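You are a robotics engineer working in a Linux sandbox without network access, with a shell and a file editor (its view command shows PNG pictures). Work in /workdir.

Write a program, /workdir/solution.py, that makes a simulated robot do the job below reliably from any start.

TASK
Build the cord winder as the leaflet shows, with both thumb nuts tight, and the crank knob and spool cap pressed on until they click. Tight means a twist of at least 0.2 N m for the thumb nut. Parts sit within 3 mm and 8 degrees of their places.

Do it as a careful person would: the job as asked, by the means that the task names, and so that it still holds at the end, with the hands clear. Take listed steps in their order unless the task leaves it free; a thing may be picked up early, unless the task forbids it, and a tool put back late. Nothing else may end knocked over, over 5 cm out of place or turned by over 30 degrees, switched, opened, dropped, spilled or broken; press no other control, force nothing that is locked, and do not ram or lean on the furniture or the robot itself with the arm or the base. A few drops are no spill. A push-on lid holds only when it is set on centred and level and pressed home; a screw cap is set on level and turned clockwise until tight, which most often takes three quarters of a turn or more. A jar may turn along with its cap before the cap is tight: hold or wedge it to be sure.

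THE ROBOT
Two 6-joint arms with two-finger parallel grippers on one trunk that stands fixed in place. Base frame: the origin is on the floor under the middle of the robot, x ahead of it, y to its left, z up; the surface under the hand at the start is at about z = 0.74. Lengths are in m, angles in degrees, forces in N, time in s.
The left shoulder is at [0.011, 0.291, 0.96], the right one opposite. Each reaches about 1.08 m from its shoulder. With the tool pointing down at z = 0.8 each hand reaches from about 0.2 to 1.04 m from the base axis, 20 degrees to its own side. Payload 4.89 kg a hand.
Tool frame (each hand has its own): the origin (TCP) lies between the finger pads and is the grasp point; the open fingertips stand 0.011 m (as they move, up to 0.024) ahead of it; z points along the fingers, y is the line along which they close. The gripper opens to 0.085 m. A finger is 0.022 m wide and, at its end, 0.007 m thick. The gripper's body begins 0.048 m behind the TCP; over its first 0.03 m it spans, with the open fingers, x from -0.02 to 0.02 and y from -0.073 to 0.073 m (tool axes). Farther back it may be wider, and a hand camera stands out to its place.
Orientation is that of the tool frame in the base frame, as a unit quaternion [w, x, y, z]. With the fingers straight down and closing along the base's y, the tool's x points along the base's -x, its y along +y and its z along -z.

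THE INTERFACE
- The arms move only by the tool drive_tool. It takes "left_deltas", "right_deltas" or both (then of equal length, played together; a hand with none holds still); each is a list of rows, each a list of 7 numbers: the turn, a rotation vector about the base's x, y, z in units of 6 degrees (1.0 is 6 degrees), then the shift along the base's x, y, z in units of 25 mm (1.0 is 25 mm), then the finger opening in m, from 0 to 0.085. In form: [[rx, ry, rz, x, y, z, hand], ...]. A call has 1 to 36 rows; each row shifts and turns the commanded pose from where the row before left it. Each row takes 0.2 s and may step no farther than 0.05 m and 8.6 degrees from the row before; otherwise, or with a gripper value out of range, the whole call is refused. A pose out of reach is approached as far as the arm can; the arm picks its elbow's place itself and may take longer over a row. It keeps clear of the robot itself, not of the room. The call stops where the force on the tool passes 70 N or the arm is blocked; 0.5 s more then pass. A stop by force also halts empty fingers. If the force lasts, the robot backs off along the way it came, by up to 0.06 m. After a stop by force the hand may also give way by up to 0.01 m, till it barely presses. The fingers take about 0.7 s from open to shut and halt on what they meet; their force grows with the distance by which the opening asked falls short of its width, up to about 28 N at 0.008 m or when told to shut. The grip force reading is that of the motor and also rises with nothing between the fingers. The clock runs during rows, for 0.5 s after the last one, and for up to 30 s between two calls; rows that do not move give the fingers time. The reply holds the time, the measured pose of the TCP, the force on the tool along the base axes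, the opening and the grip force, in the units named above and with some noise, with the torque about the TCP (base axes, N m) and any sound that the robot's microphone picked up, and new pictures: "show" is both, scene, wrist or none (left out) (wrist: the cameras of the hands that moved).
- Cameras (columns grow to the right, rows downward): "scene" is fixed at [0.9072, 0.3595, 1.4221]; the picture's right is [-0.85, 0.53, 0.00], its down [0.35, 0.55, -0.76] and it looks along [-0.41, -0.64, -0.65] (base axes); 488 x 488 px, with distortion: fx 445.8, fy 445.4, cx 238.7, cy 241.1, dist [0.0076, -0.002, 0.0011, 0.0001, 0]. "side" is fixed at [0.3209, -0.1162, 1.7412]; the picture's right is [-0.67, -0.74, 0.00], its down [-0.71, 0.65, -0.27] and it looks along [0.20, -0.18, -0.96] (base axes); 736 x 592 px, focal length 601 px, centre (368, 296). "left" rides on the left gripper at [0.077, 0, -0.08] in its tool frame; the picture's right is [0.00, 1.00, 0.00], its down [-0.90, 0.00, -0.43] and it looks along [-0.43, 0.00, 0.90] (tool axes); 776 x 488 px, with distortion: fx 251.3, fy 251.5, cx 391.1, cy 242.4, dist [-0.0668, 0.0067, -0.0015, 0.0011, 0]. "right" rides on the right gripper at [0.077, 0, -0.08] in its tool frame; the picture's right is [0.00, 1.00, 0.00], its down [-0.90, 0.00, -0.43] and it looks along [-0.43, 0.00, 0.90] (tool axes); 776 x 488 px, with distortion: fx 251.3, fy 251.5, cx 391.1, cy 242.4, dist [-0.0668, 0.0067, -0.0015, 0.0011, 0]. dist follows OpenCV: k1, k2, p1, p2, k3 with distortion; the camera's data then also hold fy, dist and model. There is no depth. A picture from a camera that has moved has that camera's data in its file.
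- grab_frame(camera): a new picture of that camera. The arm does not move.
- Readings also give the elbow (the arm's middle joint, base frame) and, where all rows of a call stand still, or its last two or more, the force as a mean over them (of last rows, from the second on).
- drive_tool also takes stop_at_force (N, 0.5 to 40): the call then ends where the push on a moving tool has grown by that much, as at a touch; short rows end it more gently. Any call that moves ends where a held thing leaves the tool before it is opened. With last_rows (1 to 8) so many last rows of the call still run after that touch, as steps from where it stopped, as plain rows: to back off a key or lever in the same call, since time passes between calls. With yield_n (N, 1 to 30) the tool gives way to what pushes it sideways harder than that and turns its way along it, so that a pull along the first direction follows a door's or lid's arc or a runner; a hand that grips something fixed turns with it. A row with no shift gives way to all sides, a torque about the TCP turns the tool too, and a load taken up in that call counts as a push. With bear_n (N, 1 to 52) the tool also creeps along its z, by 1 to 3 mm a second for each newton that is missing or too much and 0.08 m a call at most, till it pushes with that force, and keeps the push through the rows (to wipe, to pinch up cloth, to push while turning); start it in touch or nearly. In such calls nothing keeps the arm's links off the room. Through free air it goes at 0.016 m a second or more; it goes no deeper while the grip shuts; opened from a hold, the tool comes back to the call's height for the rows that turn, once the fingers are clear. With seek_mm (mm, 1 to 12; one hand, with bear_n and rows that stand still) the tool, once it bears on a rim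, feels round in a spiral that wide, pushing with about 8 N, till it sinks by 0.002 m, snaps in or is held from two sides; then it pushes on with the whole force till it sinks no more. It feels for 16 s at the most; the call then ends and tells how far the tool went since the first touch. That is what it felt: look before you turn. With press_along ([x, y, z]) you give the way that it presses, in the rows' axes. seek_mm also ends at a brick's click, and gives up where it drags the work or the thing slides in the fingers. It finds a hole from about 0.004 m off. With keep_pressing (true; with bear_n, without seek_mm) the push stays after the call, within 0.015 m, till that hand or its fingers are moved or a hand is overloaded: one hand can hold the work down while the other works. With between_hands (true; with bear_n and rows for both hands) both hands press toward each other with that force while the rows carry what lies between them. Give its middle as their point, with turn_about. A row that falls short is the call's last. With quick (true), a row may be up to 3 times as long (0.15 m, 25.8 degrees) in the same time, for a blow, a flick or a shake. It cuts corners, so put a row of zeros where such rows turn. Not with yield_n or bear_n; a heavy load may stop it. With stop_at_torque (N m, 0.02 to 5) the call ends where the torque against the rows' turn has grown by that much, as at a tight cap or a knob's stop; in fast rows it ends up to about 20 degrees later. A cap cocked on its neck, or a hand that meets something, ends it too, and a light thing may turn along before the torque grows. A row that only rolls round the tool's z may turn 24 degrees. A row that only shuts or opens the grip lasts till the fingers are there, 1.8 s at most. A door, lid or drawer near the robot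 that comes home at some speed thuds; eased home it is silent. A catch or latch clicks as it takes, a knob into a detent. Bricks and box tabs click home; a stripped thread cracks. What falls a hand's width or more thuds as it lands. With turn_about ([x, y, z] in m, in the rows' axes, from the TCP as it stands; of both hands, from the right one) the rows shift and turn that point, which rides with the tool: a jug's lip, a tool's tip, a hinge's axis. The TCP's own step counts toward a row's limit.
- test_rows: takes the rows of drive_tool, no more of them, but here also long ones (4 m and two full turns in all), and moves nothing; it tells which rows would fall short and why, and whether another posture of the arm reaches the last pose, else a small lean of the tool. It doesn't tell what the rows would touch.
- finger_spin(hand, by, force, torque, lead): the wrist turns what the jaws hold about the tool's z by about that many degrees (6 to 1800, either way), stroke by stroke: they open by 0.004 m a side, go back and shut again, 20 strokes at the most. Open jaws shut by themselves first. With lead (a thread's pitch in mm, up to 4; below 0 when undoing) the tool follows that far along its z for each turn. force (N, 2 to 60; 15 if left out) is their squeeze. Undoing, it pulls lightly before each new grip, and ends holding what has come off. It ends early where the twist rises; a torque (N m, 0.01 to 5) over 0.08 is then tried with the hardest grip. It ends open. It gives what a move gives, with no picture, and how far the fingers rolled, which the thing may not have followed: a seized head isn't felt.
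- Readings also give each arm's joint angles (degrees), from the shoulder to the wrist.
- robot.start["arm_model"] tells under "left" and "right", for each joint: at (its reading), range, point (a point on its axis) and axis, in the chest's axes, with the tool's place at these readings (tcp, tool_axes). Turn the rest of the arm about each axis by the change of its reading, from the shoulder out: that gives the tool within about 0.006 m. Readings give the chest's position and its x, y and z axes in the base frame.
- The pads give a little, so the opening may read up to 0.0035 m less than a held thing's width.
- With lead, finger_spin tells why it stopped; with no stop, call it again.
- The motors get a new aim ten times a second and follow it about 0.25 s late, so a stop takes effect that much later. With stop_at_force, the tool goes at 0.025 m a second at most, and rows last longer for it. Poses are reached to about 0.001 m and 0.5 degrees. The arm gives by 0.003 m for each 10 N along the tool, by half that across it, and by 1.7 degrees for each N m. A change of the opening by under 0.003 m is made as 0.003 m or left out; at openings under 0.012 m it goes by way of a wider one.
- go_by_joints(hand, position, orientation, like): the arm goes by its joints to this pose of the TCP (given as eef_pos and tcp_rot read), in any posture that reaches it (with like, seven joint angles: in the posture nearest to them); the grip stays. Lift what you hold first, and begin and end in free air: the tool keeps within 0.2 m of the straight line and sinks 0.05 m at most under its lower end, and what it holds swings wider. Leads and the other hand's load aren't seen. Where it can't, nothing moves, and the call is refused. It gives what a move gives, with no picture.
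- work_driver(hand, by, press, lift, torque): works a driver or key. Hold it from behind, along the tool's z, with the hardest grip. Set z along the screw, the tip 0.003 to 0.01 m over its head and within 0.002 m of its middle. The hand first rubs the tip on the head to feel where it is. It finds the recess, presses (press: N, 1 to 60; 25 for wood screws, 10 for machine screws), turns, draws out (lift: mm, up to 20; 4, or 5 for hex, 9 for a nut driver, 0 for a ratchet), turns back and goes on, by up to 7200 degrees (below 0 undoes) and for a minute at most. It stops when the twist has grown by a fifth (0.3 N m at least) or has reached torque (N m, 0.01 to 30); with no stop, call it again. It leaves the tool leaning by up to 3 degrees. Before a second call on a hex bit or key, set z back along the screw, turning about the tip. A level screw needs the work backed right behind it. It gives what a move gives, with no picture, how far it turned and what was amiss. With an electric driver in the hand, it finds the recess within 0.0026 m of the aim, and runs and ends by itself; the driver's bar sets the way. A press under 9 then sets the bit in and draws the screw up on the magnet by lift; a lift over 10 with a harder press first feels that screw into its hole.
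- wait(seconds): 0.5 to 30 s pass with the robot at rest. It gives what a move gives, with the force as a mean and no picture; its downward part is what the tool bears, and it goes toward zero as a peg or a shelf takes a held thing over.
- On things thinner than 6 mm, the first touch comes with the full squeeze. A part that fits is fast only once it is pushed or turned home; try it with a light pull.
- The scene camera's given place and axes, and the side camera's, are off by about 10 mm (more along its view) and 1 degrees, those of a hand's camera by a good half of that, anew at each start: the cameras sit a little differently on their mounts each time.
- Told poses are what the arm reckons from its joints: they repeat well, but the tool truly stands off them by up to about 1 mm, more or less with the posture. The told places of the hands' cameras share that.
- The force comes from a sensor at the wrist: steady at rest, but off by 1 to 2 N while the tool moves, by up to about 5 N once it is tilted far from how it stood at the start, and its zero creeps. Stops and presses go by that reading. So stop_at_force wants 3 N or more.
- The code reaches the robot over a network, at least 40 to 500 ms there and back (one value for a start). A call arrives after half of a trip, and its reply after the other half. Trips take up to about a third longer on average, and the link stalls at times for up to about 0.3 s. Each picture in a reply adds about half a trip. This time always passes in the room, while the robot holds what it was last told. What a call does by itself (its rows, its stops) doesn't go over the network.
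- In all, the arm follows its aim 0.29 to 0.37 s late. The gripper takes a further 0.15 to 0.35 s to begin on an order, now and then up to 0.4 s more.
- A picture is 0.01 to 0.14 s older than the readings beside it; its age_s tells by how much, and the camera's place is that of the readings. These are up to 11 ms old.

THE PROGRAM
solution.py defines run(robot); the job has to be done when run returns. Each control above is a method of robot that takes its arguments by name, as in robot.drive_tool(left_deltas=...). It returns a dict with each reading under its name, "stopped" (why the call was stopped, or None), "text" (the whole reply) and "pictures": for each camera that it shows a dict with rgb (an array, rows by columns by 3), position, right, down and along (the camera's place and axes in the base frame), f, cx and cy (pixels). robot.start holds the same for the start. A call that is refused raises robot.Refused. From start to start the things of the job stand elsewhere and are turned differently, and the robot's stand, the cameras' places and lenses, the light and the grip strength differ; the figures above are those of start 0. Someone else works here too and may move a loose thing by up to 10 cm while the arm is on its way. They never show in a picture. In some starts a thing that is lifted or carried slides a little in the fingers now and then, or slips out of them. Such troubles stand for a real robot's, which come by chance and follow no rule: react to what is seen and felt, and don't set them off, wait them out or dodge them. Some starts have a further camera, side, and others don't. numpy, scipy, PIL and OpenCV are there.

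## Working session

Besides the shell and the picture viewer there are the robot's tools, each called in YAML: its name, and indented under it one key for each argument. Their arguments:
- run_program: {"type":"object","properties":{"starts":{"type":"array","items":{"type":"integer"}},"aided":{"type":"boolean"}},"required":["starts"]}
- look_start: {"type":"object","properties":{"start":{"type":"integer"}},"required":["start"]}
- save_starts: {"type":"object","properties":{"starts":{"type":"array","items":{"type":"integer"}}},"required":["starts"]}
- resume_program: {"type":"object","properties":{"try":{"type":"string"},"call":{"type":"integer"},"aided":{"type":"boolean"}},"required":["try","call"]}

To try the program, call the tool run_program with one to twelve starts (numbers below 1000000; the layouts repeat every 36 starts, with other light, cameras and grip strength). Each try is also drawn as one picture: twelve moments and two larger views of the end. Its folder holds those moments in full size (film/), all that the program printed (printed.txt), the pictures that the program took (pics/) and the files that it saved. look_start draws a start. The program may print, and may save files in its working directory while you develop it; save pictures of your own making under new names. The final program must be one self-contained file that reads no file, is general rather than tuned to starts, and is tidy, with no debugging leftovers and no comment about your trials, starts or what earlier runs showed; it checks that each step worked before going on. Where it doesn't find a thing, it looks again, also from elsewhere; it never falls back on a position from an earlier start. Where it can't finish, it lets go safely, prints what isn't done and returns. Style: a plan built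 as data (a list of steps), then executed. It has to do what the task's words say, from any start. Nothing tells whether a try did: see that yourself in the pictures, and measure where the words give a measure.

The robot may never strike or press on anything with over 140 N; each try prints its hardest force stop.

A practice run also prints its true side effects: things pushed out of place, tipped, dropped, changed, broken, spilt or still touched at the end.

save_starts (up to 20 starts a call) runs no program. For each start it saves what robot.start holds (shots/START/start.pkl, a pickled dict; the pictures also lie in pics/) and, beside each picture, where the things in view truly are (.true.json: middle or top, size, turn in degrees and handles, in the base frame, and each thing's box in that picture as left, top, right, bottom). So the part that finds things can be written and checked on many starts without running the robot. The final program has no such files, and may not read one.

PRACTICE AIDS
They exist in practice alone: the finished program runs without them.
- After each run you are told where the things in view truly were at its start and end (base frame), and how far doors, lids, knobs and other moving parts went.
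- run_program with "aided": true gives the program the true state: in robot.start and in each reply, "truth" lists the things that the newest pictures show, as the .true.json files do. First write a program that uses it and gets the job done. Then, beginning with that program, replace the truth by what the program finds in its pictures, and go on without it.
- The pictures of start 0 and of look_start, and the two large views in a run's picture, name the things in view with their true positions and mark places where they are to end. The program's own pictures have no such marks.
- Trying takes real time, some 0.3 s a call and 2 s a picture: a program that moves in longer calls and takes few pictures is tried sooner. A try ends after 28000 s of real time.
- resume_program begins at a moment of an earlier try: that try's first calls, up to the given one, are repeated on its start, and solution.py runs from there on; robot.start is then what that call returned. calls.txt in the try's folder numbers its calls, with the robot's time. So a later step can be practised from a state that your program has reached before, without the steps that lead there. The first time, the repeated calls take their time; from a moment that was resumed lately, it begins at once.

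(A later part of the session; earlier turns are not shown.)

```bash
cd /workdir && sed -n 1451,1897p solution.py
```

```text
            hand.set_fingers(grasp.opening)
            part.known = LOST
            self.missed_grasps.append(tool)
            raise Setback(f"the fingers did not close on the {part.kind} as they should")
        view = hand.view()
        closing = unit(view.tool[:3, 1] * (1, 1, 0))
        centred, across = pose(closing * ((view.tool - tool)[:3, 3] @ closing)) @ part.frame, np.cross(closing, UP)
        hand.likeness = try_out(part, shifted(centred, across, (0, -1.2, 1.2, -2.4, 2.4)), [view], self.things)
        if hand.likeness < PLAUSIBLE:
            hand.likeness = try_out(part, shifted(centred, across, np.arange(-9, 9.1, 1.5)), [view], self.things)
        hand.load, hand.hold, hand.grasp = part, inverse(view.tool) @ part.frame, grasp

    def review_hold(self, hand, view):
        """Fits the part in the fingers to a picture, and tells whether it sits there as it did."""
        part, slides = hand.load, [length for length in np.arange(-10, 10.1, 0.5) if abs(length) > 1.9]
        slid = Thing(part.kind, view.tool @ hand.hold)
        likeness = try_out(part, [slid.frame], [view], self.things)
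        has_slid = try_out(slid, shifted(slid.frame, view.tool[:3, 2], slides), [view], self.besides(part),
                           reaches=()) > 1.25 * likeness + 0.05
        hand.hold = inverse(view.tool) @ (slid if has_slid else part).frame
        return not has_slid and likeness > 0.45 * hand.likeness

    def let_go(self, hand):
        hand.load = None
        hand.set_fingers(hand.grasp.width + RELEASE_ROOM)

    def resting_pose(self, hand, place, yaw):
        """The tool's pose with the held part on this place of the table, and as upright as it can be stood."""
        tool = tool_pose(place, yaw) @ nudged(pose(), np.r_[0, 0, 0, turn_between(way_up(hand.hold[:3, 2]), -UP)])
        part = Thing(hand.load.kind, tool @ hand.hold)
        lowest = min(part.foot, apply(tool, gripper(round(hand.grasp.width / MM)).corners)[:, 2].min() - 1.5 * MM)
        return pose(place - (*part.centre[:2], lowest)) @ tool

    def set_down(self, hand):
        """Sets the held part down, as upright as may be, on a free spot where the right hand can take it again."""
        part, terrain = hand.load, self.terrain()
        rim = np.vstack([ring(radius, 2 * MM, sides=30) for radius in (0.01, 0.035, 0.06)])
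        places = [np.array([x, y, TABLE]) for x in np.arange(0.47, 0.86, 0.03) for y in np.arange(-0.65, 0.1, 0.03)]
        spots = [(10 * np.linalg.norm(place - part.middle) + terrain.crowding(place + rim), place)
                 for place in places if 0.45 < np.hypot(*(place - self.right.pivot)[:2]) < 0.84]
        options = []
        for cost, place in sorted(spots, key=lambda spot: spot[0]):
            for yaw in range(0, 360, 20):
                tool = self.resting_pose(hand, place, yaw)
                skin = apply(raised(tool, MM) @ hand.hold, part.shape.skin[::4])
                options.append((cost + terrain.hazard(hand, tool, hand.grasp.opening) + 10 * terrain.crowding(skin)
                                + abs(hand.roll(tool) - hand.roll(hand.aim)) / 60, place, yaw))
            if cheapest(options)[0] < cost + 4:
                break
        _, place, yaw = cheapest(options)
        self.review_hold(hand, self.travel(hand, raised(self.resting_pose(hand, place, yaw), 0.02)))
        hand.go(raised(self.resting_pose(hand, place, yaw), 0.012))
        self.put_down(hand)

    def put_down(self, hand):
        """Lowers the held part until it or a finger touches, and lets it go."""
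        part = hand.load
        hand.feel_down(hand.aim[2, 3] - TABLE, 3)
        self.check_hold(hand)
        self.let_go(hand)
        hand.set_fingers(hand.grasp.opening)
        upright = lean_of(part.frame) < 15 and abs(part.foot - TABLE) < 3 * MM
        part.frame, part.known = part.settled().frame, ROUGHLY if upright else LOST

    def fetch(self, kind, onward):
        """Gets a part upright into the right hand, standing it up or bringing it nearer first if need be."""
        for _ in range(5):
            hand = self.pick_up(self.loose(kind), onward)
            if not hand.grasp.drawback:
                return hand.load
            self.set_down(hand)
        raise Setback(f"the {kind} cannot be taken upright")

    def clear_hands(self):
        """Lets go safely of what is held, and lifts the hands off the work."""
        for hand in (self.left, self.right):
            for release in (self.set_down, self.put_down):
                with contextlib.suppress(Setback):
                    if hand.load:
                        release(hand)
            if hand.aim[2, 3] < 0.88:
                hand.go(raised(hand.aim, 0.88 - hand.aim[2, 3]))


# ---------------------------------------------------------------- building

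THREAD_TURN = 2190  # degrees that take a nut from the top of its stud down to the bridge
SNUG_TWIST, TIGHT_TWIST, FIRM_TWIST = 0.09, 0.22, 0.28  # N m
GEARING = {"large gear": 1, "idler gear": -26 / 20, "spindle gear": 26 / 12}
ATTEMPTS = 12


class Impasse(Exception):
    """Something went wrong that no further attempt can mend."""


class Step(NamedTuple):
    """One step of the leaflet. Lengths are in mm, turns in degrees."""
    action: str
    kind: str
    on: str = "base"        # the part in whose frame the seat is given
    seat: tuple = (0, 0, 0)
    turn: float = 0         # the part's turn on its seat
    period: float = 10      # turned by this much, it fits just as well
    entry: float = 0        # how far above its seat it first meets what it goes on
    catch: float = 0        # how far above its seat it rests until it is pressed or screwed home
    twist: float = 0        # how far to twist it to and fro if it hangs
    facing: float = None    # the heading on the base to which it is then turned
    sag: float = 0          # how far it tips once it is let go


class Builder(Bench):
    """Carries out the steps."""

    stand = None  # where the base was found to stand; each fit to a single picture starts from there

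    @property
    def base(self):
        return self.named("base")

    def fit_winder(self, frames, views, *how):
        """Fits the base, with the bridge once that is on it, to pictures; all that is built on it goes along."""
        back, bridge = inverse(self.base.frame), [part for part in self.built if part.kind == "bridge"]
        share = try_out(self.base, frames, views, self.things, *how, riders=bridge)
        for part in set(self.built) - {self.base, *bridge}:
            part.frame = self.base.frame @ back @ part.frame
        return share

    def look_at_winder(self, view):
        if self.fit_winder([self.stand, self.base.frame], [view]) < PLAUSIBLE:
            raise Setback("the base is not where it was")

    def find_winder(self):
        """Finds the base anew, with all that is built on it."""
        for look in (lambda: self.look_round(self.base.middle), self.overview):
            views = look()
            found = find("base", views, self.besides(*self.built))
            frames = [self.stand, *(spun(found.frame, (0, 180)) if found else [])]
            if self.fit_winder(frames, views, ON_TABLE, WIDE) > PLAUSIBLE:
                self.base.known, self.stand = CLOSELY, self.base.frame
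                return
        raise Setback("the base is not to be found")

    def draw_near(self, step):
        """Drags the base by its farther stud if some of it lies beyond the right arm's reach."""
        def slack():
            ends = apply(self.loose(step.kind).frame, [(x * MM, 0, 0.13) for x in (STUDS[0], TAB)])
            return min(self.right.fold(tool_pose(end, 0))[0] for end in ends)

        def studs():
            places = apply(self.base.frame, [(x * MM, 0, 0) for x in STUDS])
            return sorted(places, key=lambda place: -np.linalg.norm(place - self.right.pivot))

        if slack() > 8 * MM:
            return
        hand = self.pick_up(self.base, lambda grasp: 100 * (
            np.linalg.norm((self.base.frame @ grasp.tool)[:2, 3] - studs()[0][:2]) > 0.05))
        (far, near), terrain, options = studs(), self.terrain(), []
        for aside in range(-45, 46, 15):
            pull = (18 * MM - slack()) / np.cos(np.radians(aside))
            goal = far - pull * heading(np.degrees(np.arctan2(*(far - self.right.pivot)[1::-1])) + aside)
            move = nudged(pose(goal), np.r_[0, 0, 0, turn_between(far - near, goal - near)]) @ pose(-far)
            options.append((terrain.crowding(apply(move @ self.base.frame, self.base.shape.skin)) + pull / 0.02, move))
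        hand.go(cheapest(options)[1] @ hand.aim, stride=4 * MM, stop_at_force=25)
        self.let_go(hand)
        self.clear_hands()
        self.survey()
        if slack() < 8 * MM:
            raise Setback("the base is still too far off")

    def study_base(self, step):
        """Takes close pictures of the base, which settle where it stands and how the right camera sits."""
        base = self.loose(step.kind)
        views = self.look_round(base.middle, 0.13, hand=self.right)
        find_turn(base, views, self.things)
        calibrate(self.besides(self.named("leaflet")), self.surveyed + views, (4, 2.5, 1.5, 1.5))
        if agreement(base, views, self.things) < CONVINCING:
            self.things.remove(base)
            raise Setback("the base is not where it seemed to be")
        base.known, self.stand, self.built, self.surveyed = CLOSELY, base.frame, [base], []

    def seats(self, step):
        """The poses in which the step's part sits right."""
        parent = self.named(step.on).frame
        yaws = yaw_of(parent) + step.turn + np.arange(0, 360, step.period)
        if step.facing is not None:
            yaws = [min(yaws, key=lambda yaw: abs(wrap(yaw - yaw_of(self.base.frame) - step.facing)))]
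        return [pose(apply(parent, np.multiply(step.seat, MM)), yaw) for yaw in yaws]

    def seated(self, step, yaw):
        """The pose of the step's part at rest on its seat."""
        return pose(self.seats(step)[0][:3, 3], yaw) @ nudged(pose(), np.radians((0, 0, 0, 0, step.sag, 0)))

    def at_seat(self, step, yaw):
        """The pose of the tool that holds the step's part on its seat."""
        return tool_pose(self.seats(step)[0][:3, 3] + upright_grasps(step.kind)[0].tool[:3, 3], yaw)

    def over_seat(self, step, part):
        return (part.frame - self.seats(step)[0])[:3, 3]

    def sits(self, step, part):
        """Whether the part rests on its seat or its catch."""
        x, y, z = self.over_seat(step, part) / MM
        return np.hypot(x, y) < 3 and -3 < z < step.catch + 4 and lean_of(part.frame) < 8

    def count_in(self, step, part):
        part.frame, part.known = self.seated(step, yaw_of(part.frame)), CLOSELY
        self.built.append(part)

    def terrain_for(self, step):
        return self.terrain(*(thing for thing in self.besides(*self.built) if thing.kind == step.kind))

    def bring_over(self, step, yaw=None):
        """Fetches the step's part and holds it just above its seat, with the tool at this yaw or at the safest."""
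        hand, terrain, grasps = self.right, self.terrain_for(step), upright_grasps(step.kind)
        hazards = [min(100, terrain.hazard(hand, self.at_seat(step, turn), grasps[0].width + RELEASE_ROOM,
                                           step.entry * MM + 0.04)) for turn in range(0, 360, 5)]

        def hazard(tool):
            return hazards[round(yaw_and_lean(tool)[0] / 5) % len(hazards)]

        def onward(grasp):
            return min(hazard(seat @ grasp.tool) for seat in seats)

        def cost(tool):
            if yaw is None:
                return hazard(tool) + abs(hand.roll(tool) - hand.roll(hand.aim)) / 120
            return abs(wrap(yaw_and_lean(tool)[0] - yaw))

        def above(height):
            tool = min((seat @ inverse(hand.hold) for seat in self.seats(step)), key=cost)
            return raised(tool, (step.entry + height) * MM)

        def check(view):
            self.check_hold(hand)
            self.look_at_winder(view)
            if not self.review_hold(hand, view):
                raise Setback(f"the {step.kind} has slid in the fingers")
            if step.on == "crank":
                fit(self.named(step.on), [view], self.things, spread((1, 1, 0), (0, 0, 5)), (3, 2, 1.5))

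        seats = self.seats(step)
        least = min(map(onward, grasps))
        part = self.fetch(step.kind, lambda grasp: 0 if grasp.drawback else onward(grasp) - least)
        check(self.travel(hand, above(30)))
        check(hand.look(above(7)))
        hand.settle(above(4))
        return part

    def wiggle(self, radius, twist):
        """Bears lightly on the held part while leading it round a small circle and twisting it to and fro."""
        hand = self.right
        middle, angles = hand.load.frame[:3, 3], np.linspace(0, 2 * np.pi, 17)[1:]
        circle = [pose(middle + radius * heading(np.degrees(2 * angle)) * min(1, 2.5 * np.sin(angle / 2)),
                       twist * np.sin(angle)) @ pose(-middle) @ hand.aim for angle in angles]
        hand.go(*circle, bear_n=4)

    def lower(self, step):
        """Lets the held part down until it rests on its seat or its catch."""
        hand, part, hangs = self.right, self.right.load, 0
        while hangs < 4:
            touched = hand.feel_down(self.over_seat(step, part)[2] + (5 - step.catch) * MM)
            self.check_hold(hand)
            height = self.over_seat(step, part)[2]
            if not touched and not hand.clicked:
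                break
            if height < (step.catch + 3) * MM:
                hand.go(rest=3, bear_n=4)
                return
            if step.twist or hangs % 2 == 0:
                self.wiggle((0.5 + 0.6 * hangs) * MM, step.twist * min(1, (hangs + 1) / 3))
            else:
                hand.go(bear_n=5, seek_mm=3)
            hangs += self.over_seat(step, part)[2] > height - 1.5 * MM
        raise Setback(f"the {part.kind} does not find its seat")

    def swing(self, facing):
        """Leads the held crank round to a heading on the base; the gears turn with it."""
        hand, start = self.right, self.right.load.frame
        turn = wrap(facing + yaw_of(self.base.frame) - yaw_of(start))
        hand.go(pose(start[:3, 3], turn) @ pose(-start[:3, 3]) @ hand.aim, swing=3, stop_at_force=12)
        turn = wrap(yaw_of(hand.load.frame) - yaw_of(start))
        for part in self.built:
            part.frame = part.frame @ pose(yaw=turn * GEARING.get(part.kind, 0))

    def confirm(self, step, part):
        """Lifts the hand off and checks in a picture that the part sits in its place."""
        hand, part.known = self.right, LOST
        hand.go(raised(hand.aim, 0.02))
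        hand.opening = 0.06
        view = hand.look(raised(hand.aim, 0.05))
        self.look_at_winder(view)
        yaws = yaw_of(part.frame) + (np.zeros(1) if step.facing is None else np.arange(-24, 25, 6))
        frames = [frame for yaw in yaws for frame in shifted(self.seated(step, yaw), UP, (0, 4, 8, 12))]
        share = try_out(part, frames, [view], self.things, spread((1, 1, 1.5), (0, 0, 3)))
        if share < PLAUSIBLE or not self.sits(step, part):
            raise Setback(f"the {part.kind} may not sit in its place")

    def put_on(self, step):
        part = self.loose(step.kind)
        if not self.sits(step, part):
            part = self.bring_over(step)
            self.lower(step)
            if step.facing is not None:
                self.swing(step.facing)
            self.let_go(self.right)
            self.confirm(step, part)
        self.count_in(step, part)

    def thumb_home(self, step):
        """Presses on the step's part with the shut fingertips, and tells whether that left it home."""
        hand = self.right
        top = apply(self.seats(step)[0], (SHAPES[step.kind].corners[:, 2].max() + fingertip(0)) * UP)
        hand.go(raised(hand.aim, 0.04))
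        hand.set_fingers(0)
        self.travel(hand, tool_pose(top + 0.02 * UP, hand.azimuth(tool_pose(top, 0)) + hand.roll(hand.aim)))
        pressed = hand.feel_down(0.034, 36, 1.5 * MM)
        return hand.clicked or pressed and abs(hand.frame[2, 3] - top[2]) < 2 * MM

    def press_on(self, step):
        hand, part = self.right, self.loose(step.kind)
        if not self.sits(step, part):
            part = self.bring_over(step)
            self.lower(step)
            if not hand.clicked:
                hand.feel_down(self.over_seat(step, part)[2] + 8 * MM, 28, 1.5 * MM)
            self.let_go(hand)
        part.known = LOST
        if not hand.clicked and not self.thumb_home(step):
            raise Setback(f"the {part.kind} did not click")
        self.count_in(step, part)

    def free_arc(self, step):
        """The yaws at which the longest clockwise stroke of the fingers round a nut begins and ends."""
        terrain, skin = self.terrain_for(step), gripper(round(GRIPS[step.kind][0].width + 13)).skin
        yaws = self.right.azimuth(self.at_seat(step, 0)) + np.arange(160, -161, -4)
        runs, _ = ndimage.label([terrain.room(apply(self.at_seat(step, yaw), skin), 6 * MM, False).min() > 0
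                                 for yaw in yaws])
        if not runs.any():
            raise Impasse("there is no room to turn the nut")
        free = yaws[runs == np.bincount(runs[runs > 0]).argmax()]
        return free[0], free[-1]

    def grip_nut(self, step, yaw, opening):
        """Takes a new grip on the nut that sits on the step's stud."""
        hand = self.right
        hand.set_fingers(hand.grasp.width + RELEASE_ROOM)
        self.fit_winder([self.stand, self.base.frame], [hand.look(self.at_seat(step, yaw))])
        hand.settle(self.at_seat(step, yaw))
        hand.set_fingers(opening)
        if abs(hand.read("width") - hand.grasp.width) > 2.5 * MM:
            self.let_go(hand)
            raise Setback("the nut is not on its stud")

    def run_down(self, step, yaw, stroke, most):
        """Turns a nut briskly and lightly, stroke by stroke, until it is snug; tells how far it went."""
        hand, turned = self.right, 0
        loose, light = hand.grasp.width + 7 * MM, hand.grasp.width - 4 * MM
        self.grip_nut(step, yaw, light)
        while turned < most and not hand.roll_by((-stroke, light), stop_at_torque=SNUG_TWIST):
            turned += stroke
            hand.roll_by((0, loose), (stroke, loose), (0, light))
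        return turned

    def tighten(self, step, yaw, stroke, twist):
        """Turns a nut slowly with the hardest grip, and tells whether it took this twist."""
        hand = self.right
        self.grip_nut(step, yaw, 0)
        stopped = hand.go(nudged(hand.aim, np.radians((0, 0, 0, 0, 0, -stroke))), swing=3, stop_at_torque=twist)
        self.let_go(hand)
        return "torque" in (stopped or "")

    def screw_on(self, step):
        hand, (first, last) = self.right, self.free_arc(step)
        nut = self.bring_over(step, first - 5)
        self.lower(step)
        axis, stroke, turned = self.seats(step)[0][:3, 3], first - last, min(first - last - 10, 120)
        hand.drive([pose(axis, -turn) @ pose(-axis) @ hand.aim for turn in np.linspace(0, turned, 16)[1:]], bear_n=4)
        hand.load, nut.known, short = None, LOST, min(stroke, 75)
        while turned < THREAD_TURN + 900:
            turned += self.run_down(step, first, stroke, THREAD_TURN + 500 - turned) + short
            if self.tighten(step, first, short, TIGHT_TWIST):
                if turned + stroke < 0.7 * THREAD_TURN:
                    raise Impasse("the nut binds before it is down")
                self.tighten(step, first, short, FIRM_TWIST)
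                return self.count_in(step, nut)
        raise Impasse("the nut does not get tight")

    def inspect(self, _):
        """Looks at the finished winder from three sides, to see that all on top of it is still in its place."""
        views = self.look_round(self.base.middle, 0.13, hand=self.right)
        self.fit_winder([self.base.frame], views)
        for part in self.built[1:]:
            turns = range(-24, 25, 6) if part.kind == "crank" else [0]
            riders = [self.named("crank knob")] * (part.kind == "crank")
            frames = spun(part.frame, turns)
            if part.kind not in GEARING and try_out(part, frames, views, self.things, riders=riders) < 0.2:
                raise Impasse(f"the {part.kind} is not to be seen in its place")

    def carry_out(self, step):
        """Tries a step until it is done."""
        for _ in range(ATTEMPTS):
            try:
                self.clear_hands()
                if self.built and self.base.known == LOST:
                    self.find_winder()
                self.right.clicked = False
                return getattr(self, step.action)(step)
            except Setback as setback:
                print(f"Setback: {setback}.")
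                if self.built:
                    self.base.known = LOST
        raise Impasse("no attempt worked")


# The crank is left over the bridge, which bears it while the knob is pressed on and keeps it from sagging.
PLAN = [
    Step("draw_near", "base"),
    Step("study_base", "base"),
    Step("put_on", "large gear", seat=(GEAR_AXES["large gear"], 0, 15.5), period=180, entry=19),
    Step("put_on", "spindle gear", seat=(GEAR_AXES["spindle gear"], 0, 15.5), period=60, entry=19),
    Step("put_on", "idler gear", seat=(GEAR_AXES["idler gear"], 0, 15.5), turn=9, period=18, entry=11.5, twist=9),
    Step("put_on", "bridge", seat=(sum(STUDS) / 2, 0, 27), period=360, entry=64, twist=1.5),
    Step("screw_on", "thumb nut", seat=(STUDS[0], 0, 37), entry=12, catch=6),
    Step("screw_on", "thumb nut", seat=(STUDS[1], 0, 37), entry=12, catch=6),
    Step("put_on", "crank", "large gear", (0, 0, 23.4), period=60, entry=13.5, twist=25, facing=180, sag=3),
    Step("press_on", "crank knob", "crank", (CRANK_ARM + 0.4, 0, 14.1), entry=16.5, catch=3),
    Step("put_on", "spool", "spindle gear", (0, 0, 23.2), period=60, entry=52.5, twist=25),
    Step("press_on", "spool cap", "spindle gear", (0, 0, 64.3), entry=11.3, catch=1.5),
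    Step("put_on", "cord guide", seat=(TAB, 0, 13.6), period=180, entry=16.5, twist=5),
    Step("inspect", "winder"),
]


def run(robot):
    builder, to_do = Builder(robot), list(PLAN)
    try:
        while to_do:
            builder.carry_out(to_do[0])
            to_do.pop(0)
        print("The cord winder is built.")
    except Exception as error:
        print(f"Stopped: {error}. Not done:", ", ".join(f"{step.action} {step.kind}" for step in to_do))
    with contextlib.suppress(Setback):
        builder.clear_hands()
        builder.park(builder.left)
        builder.park(builder.right)
```

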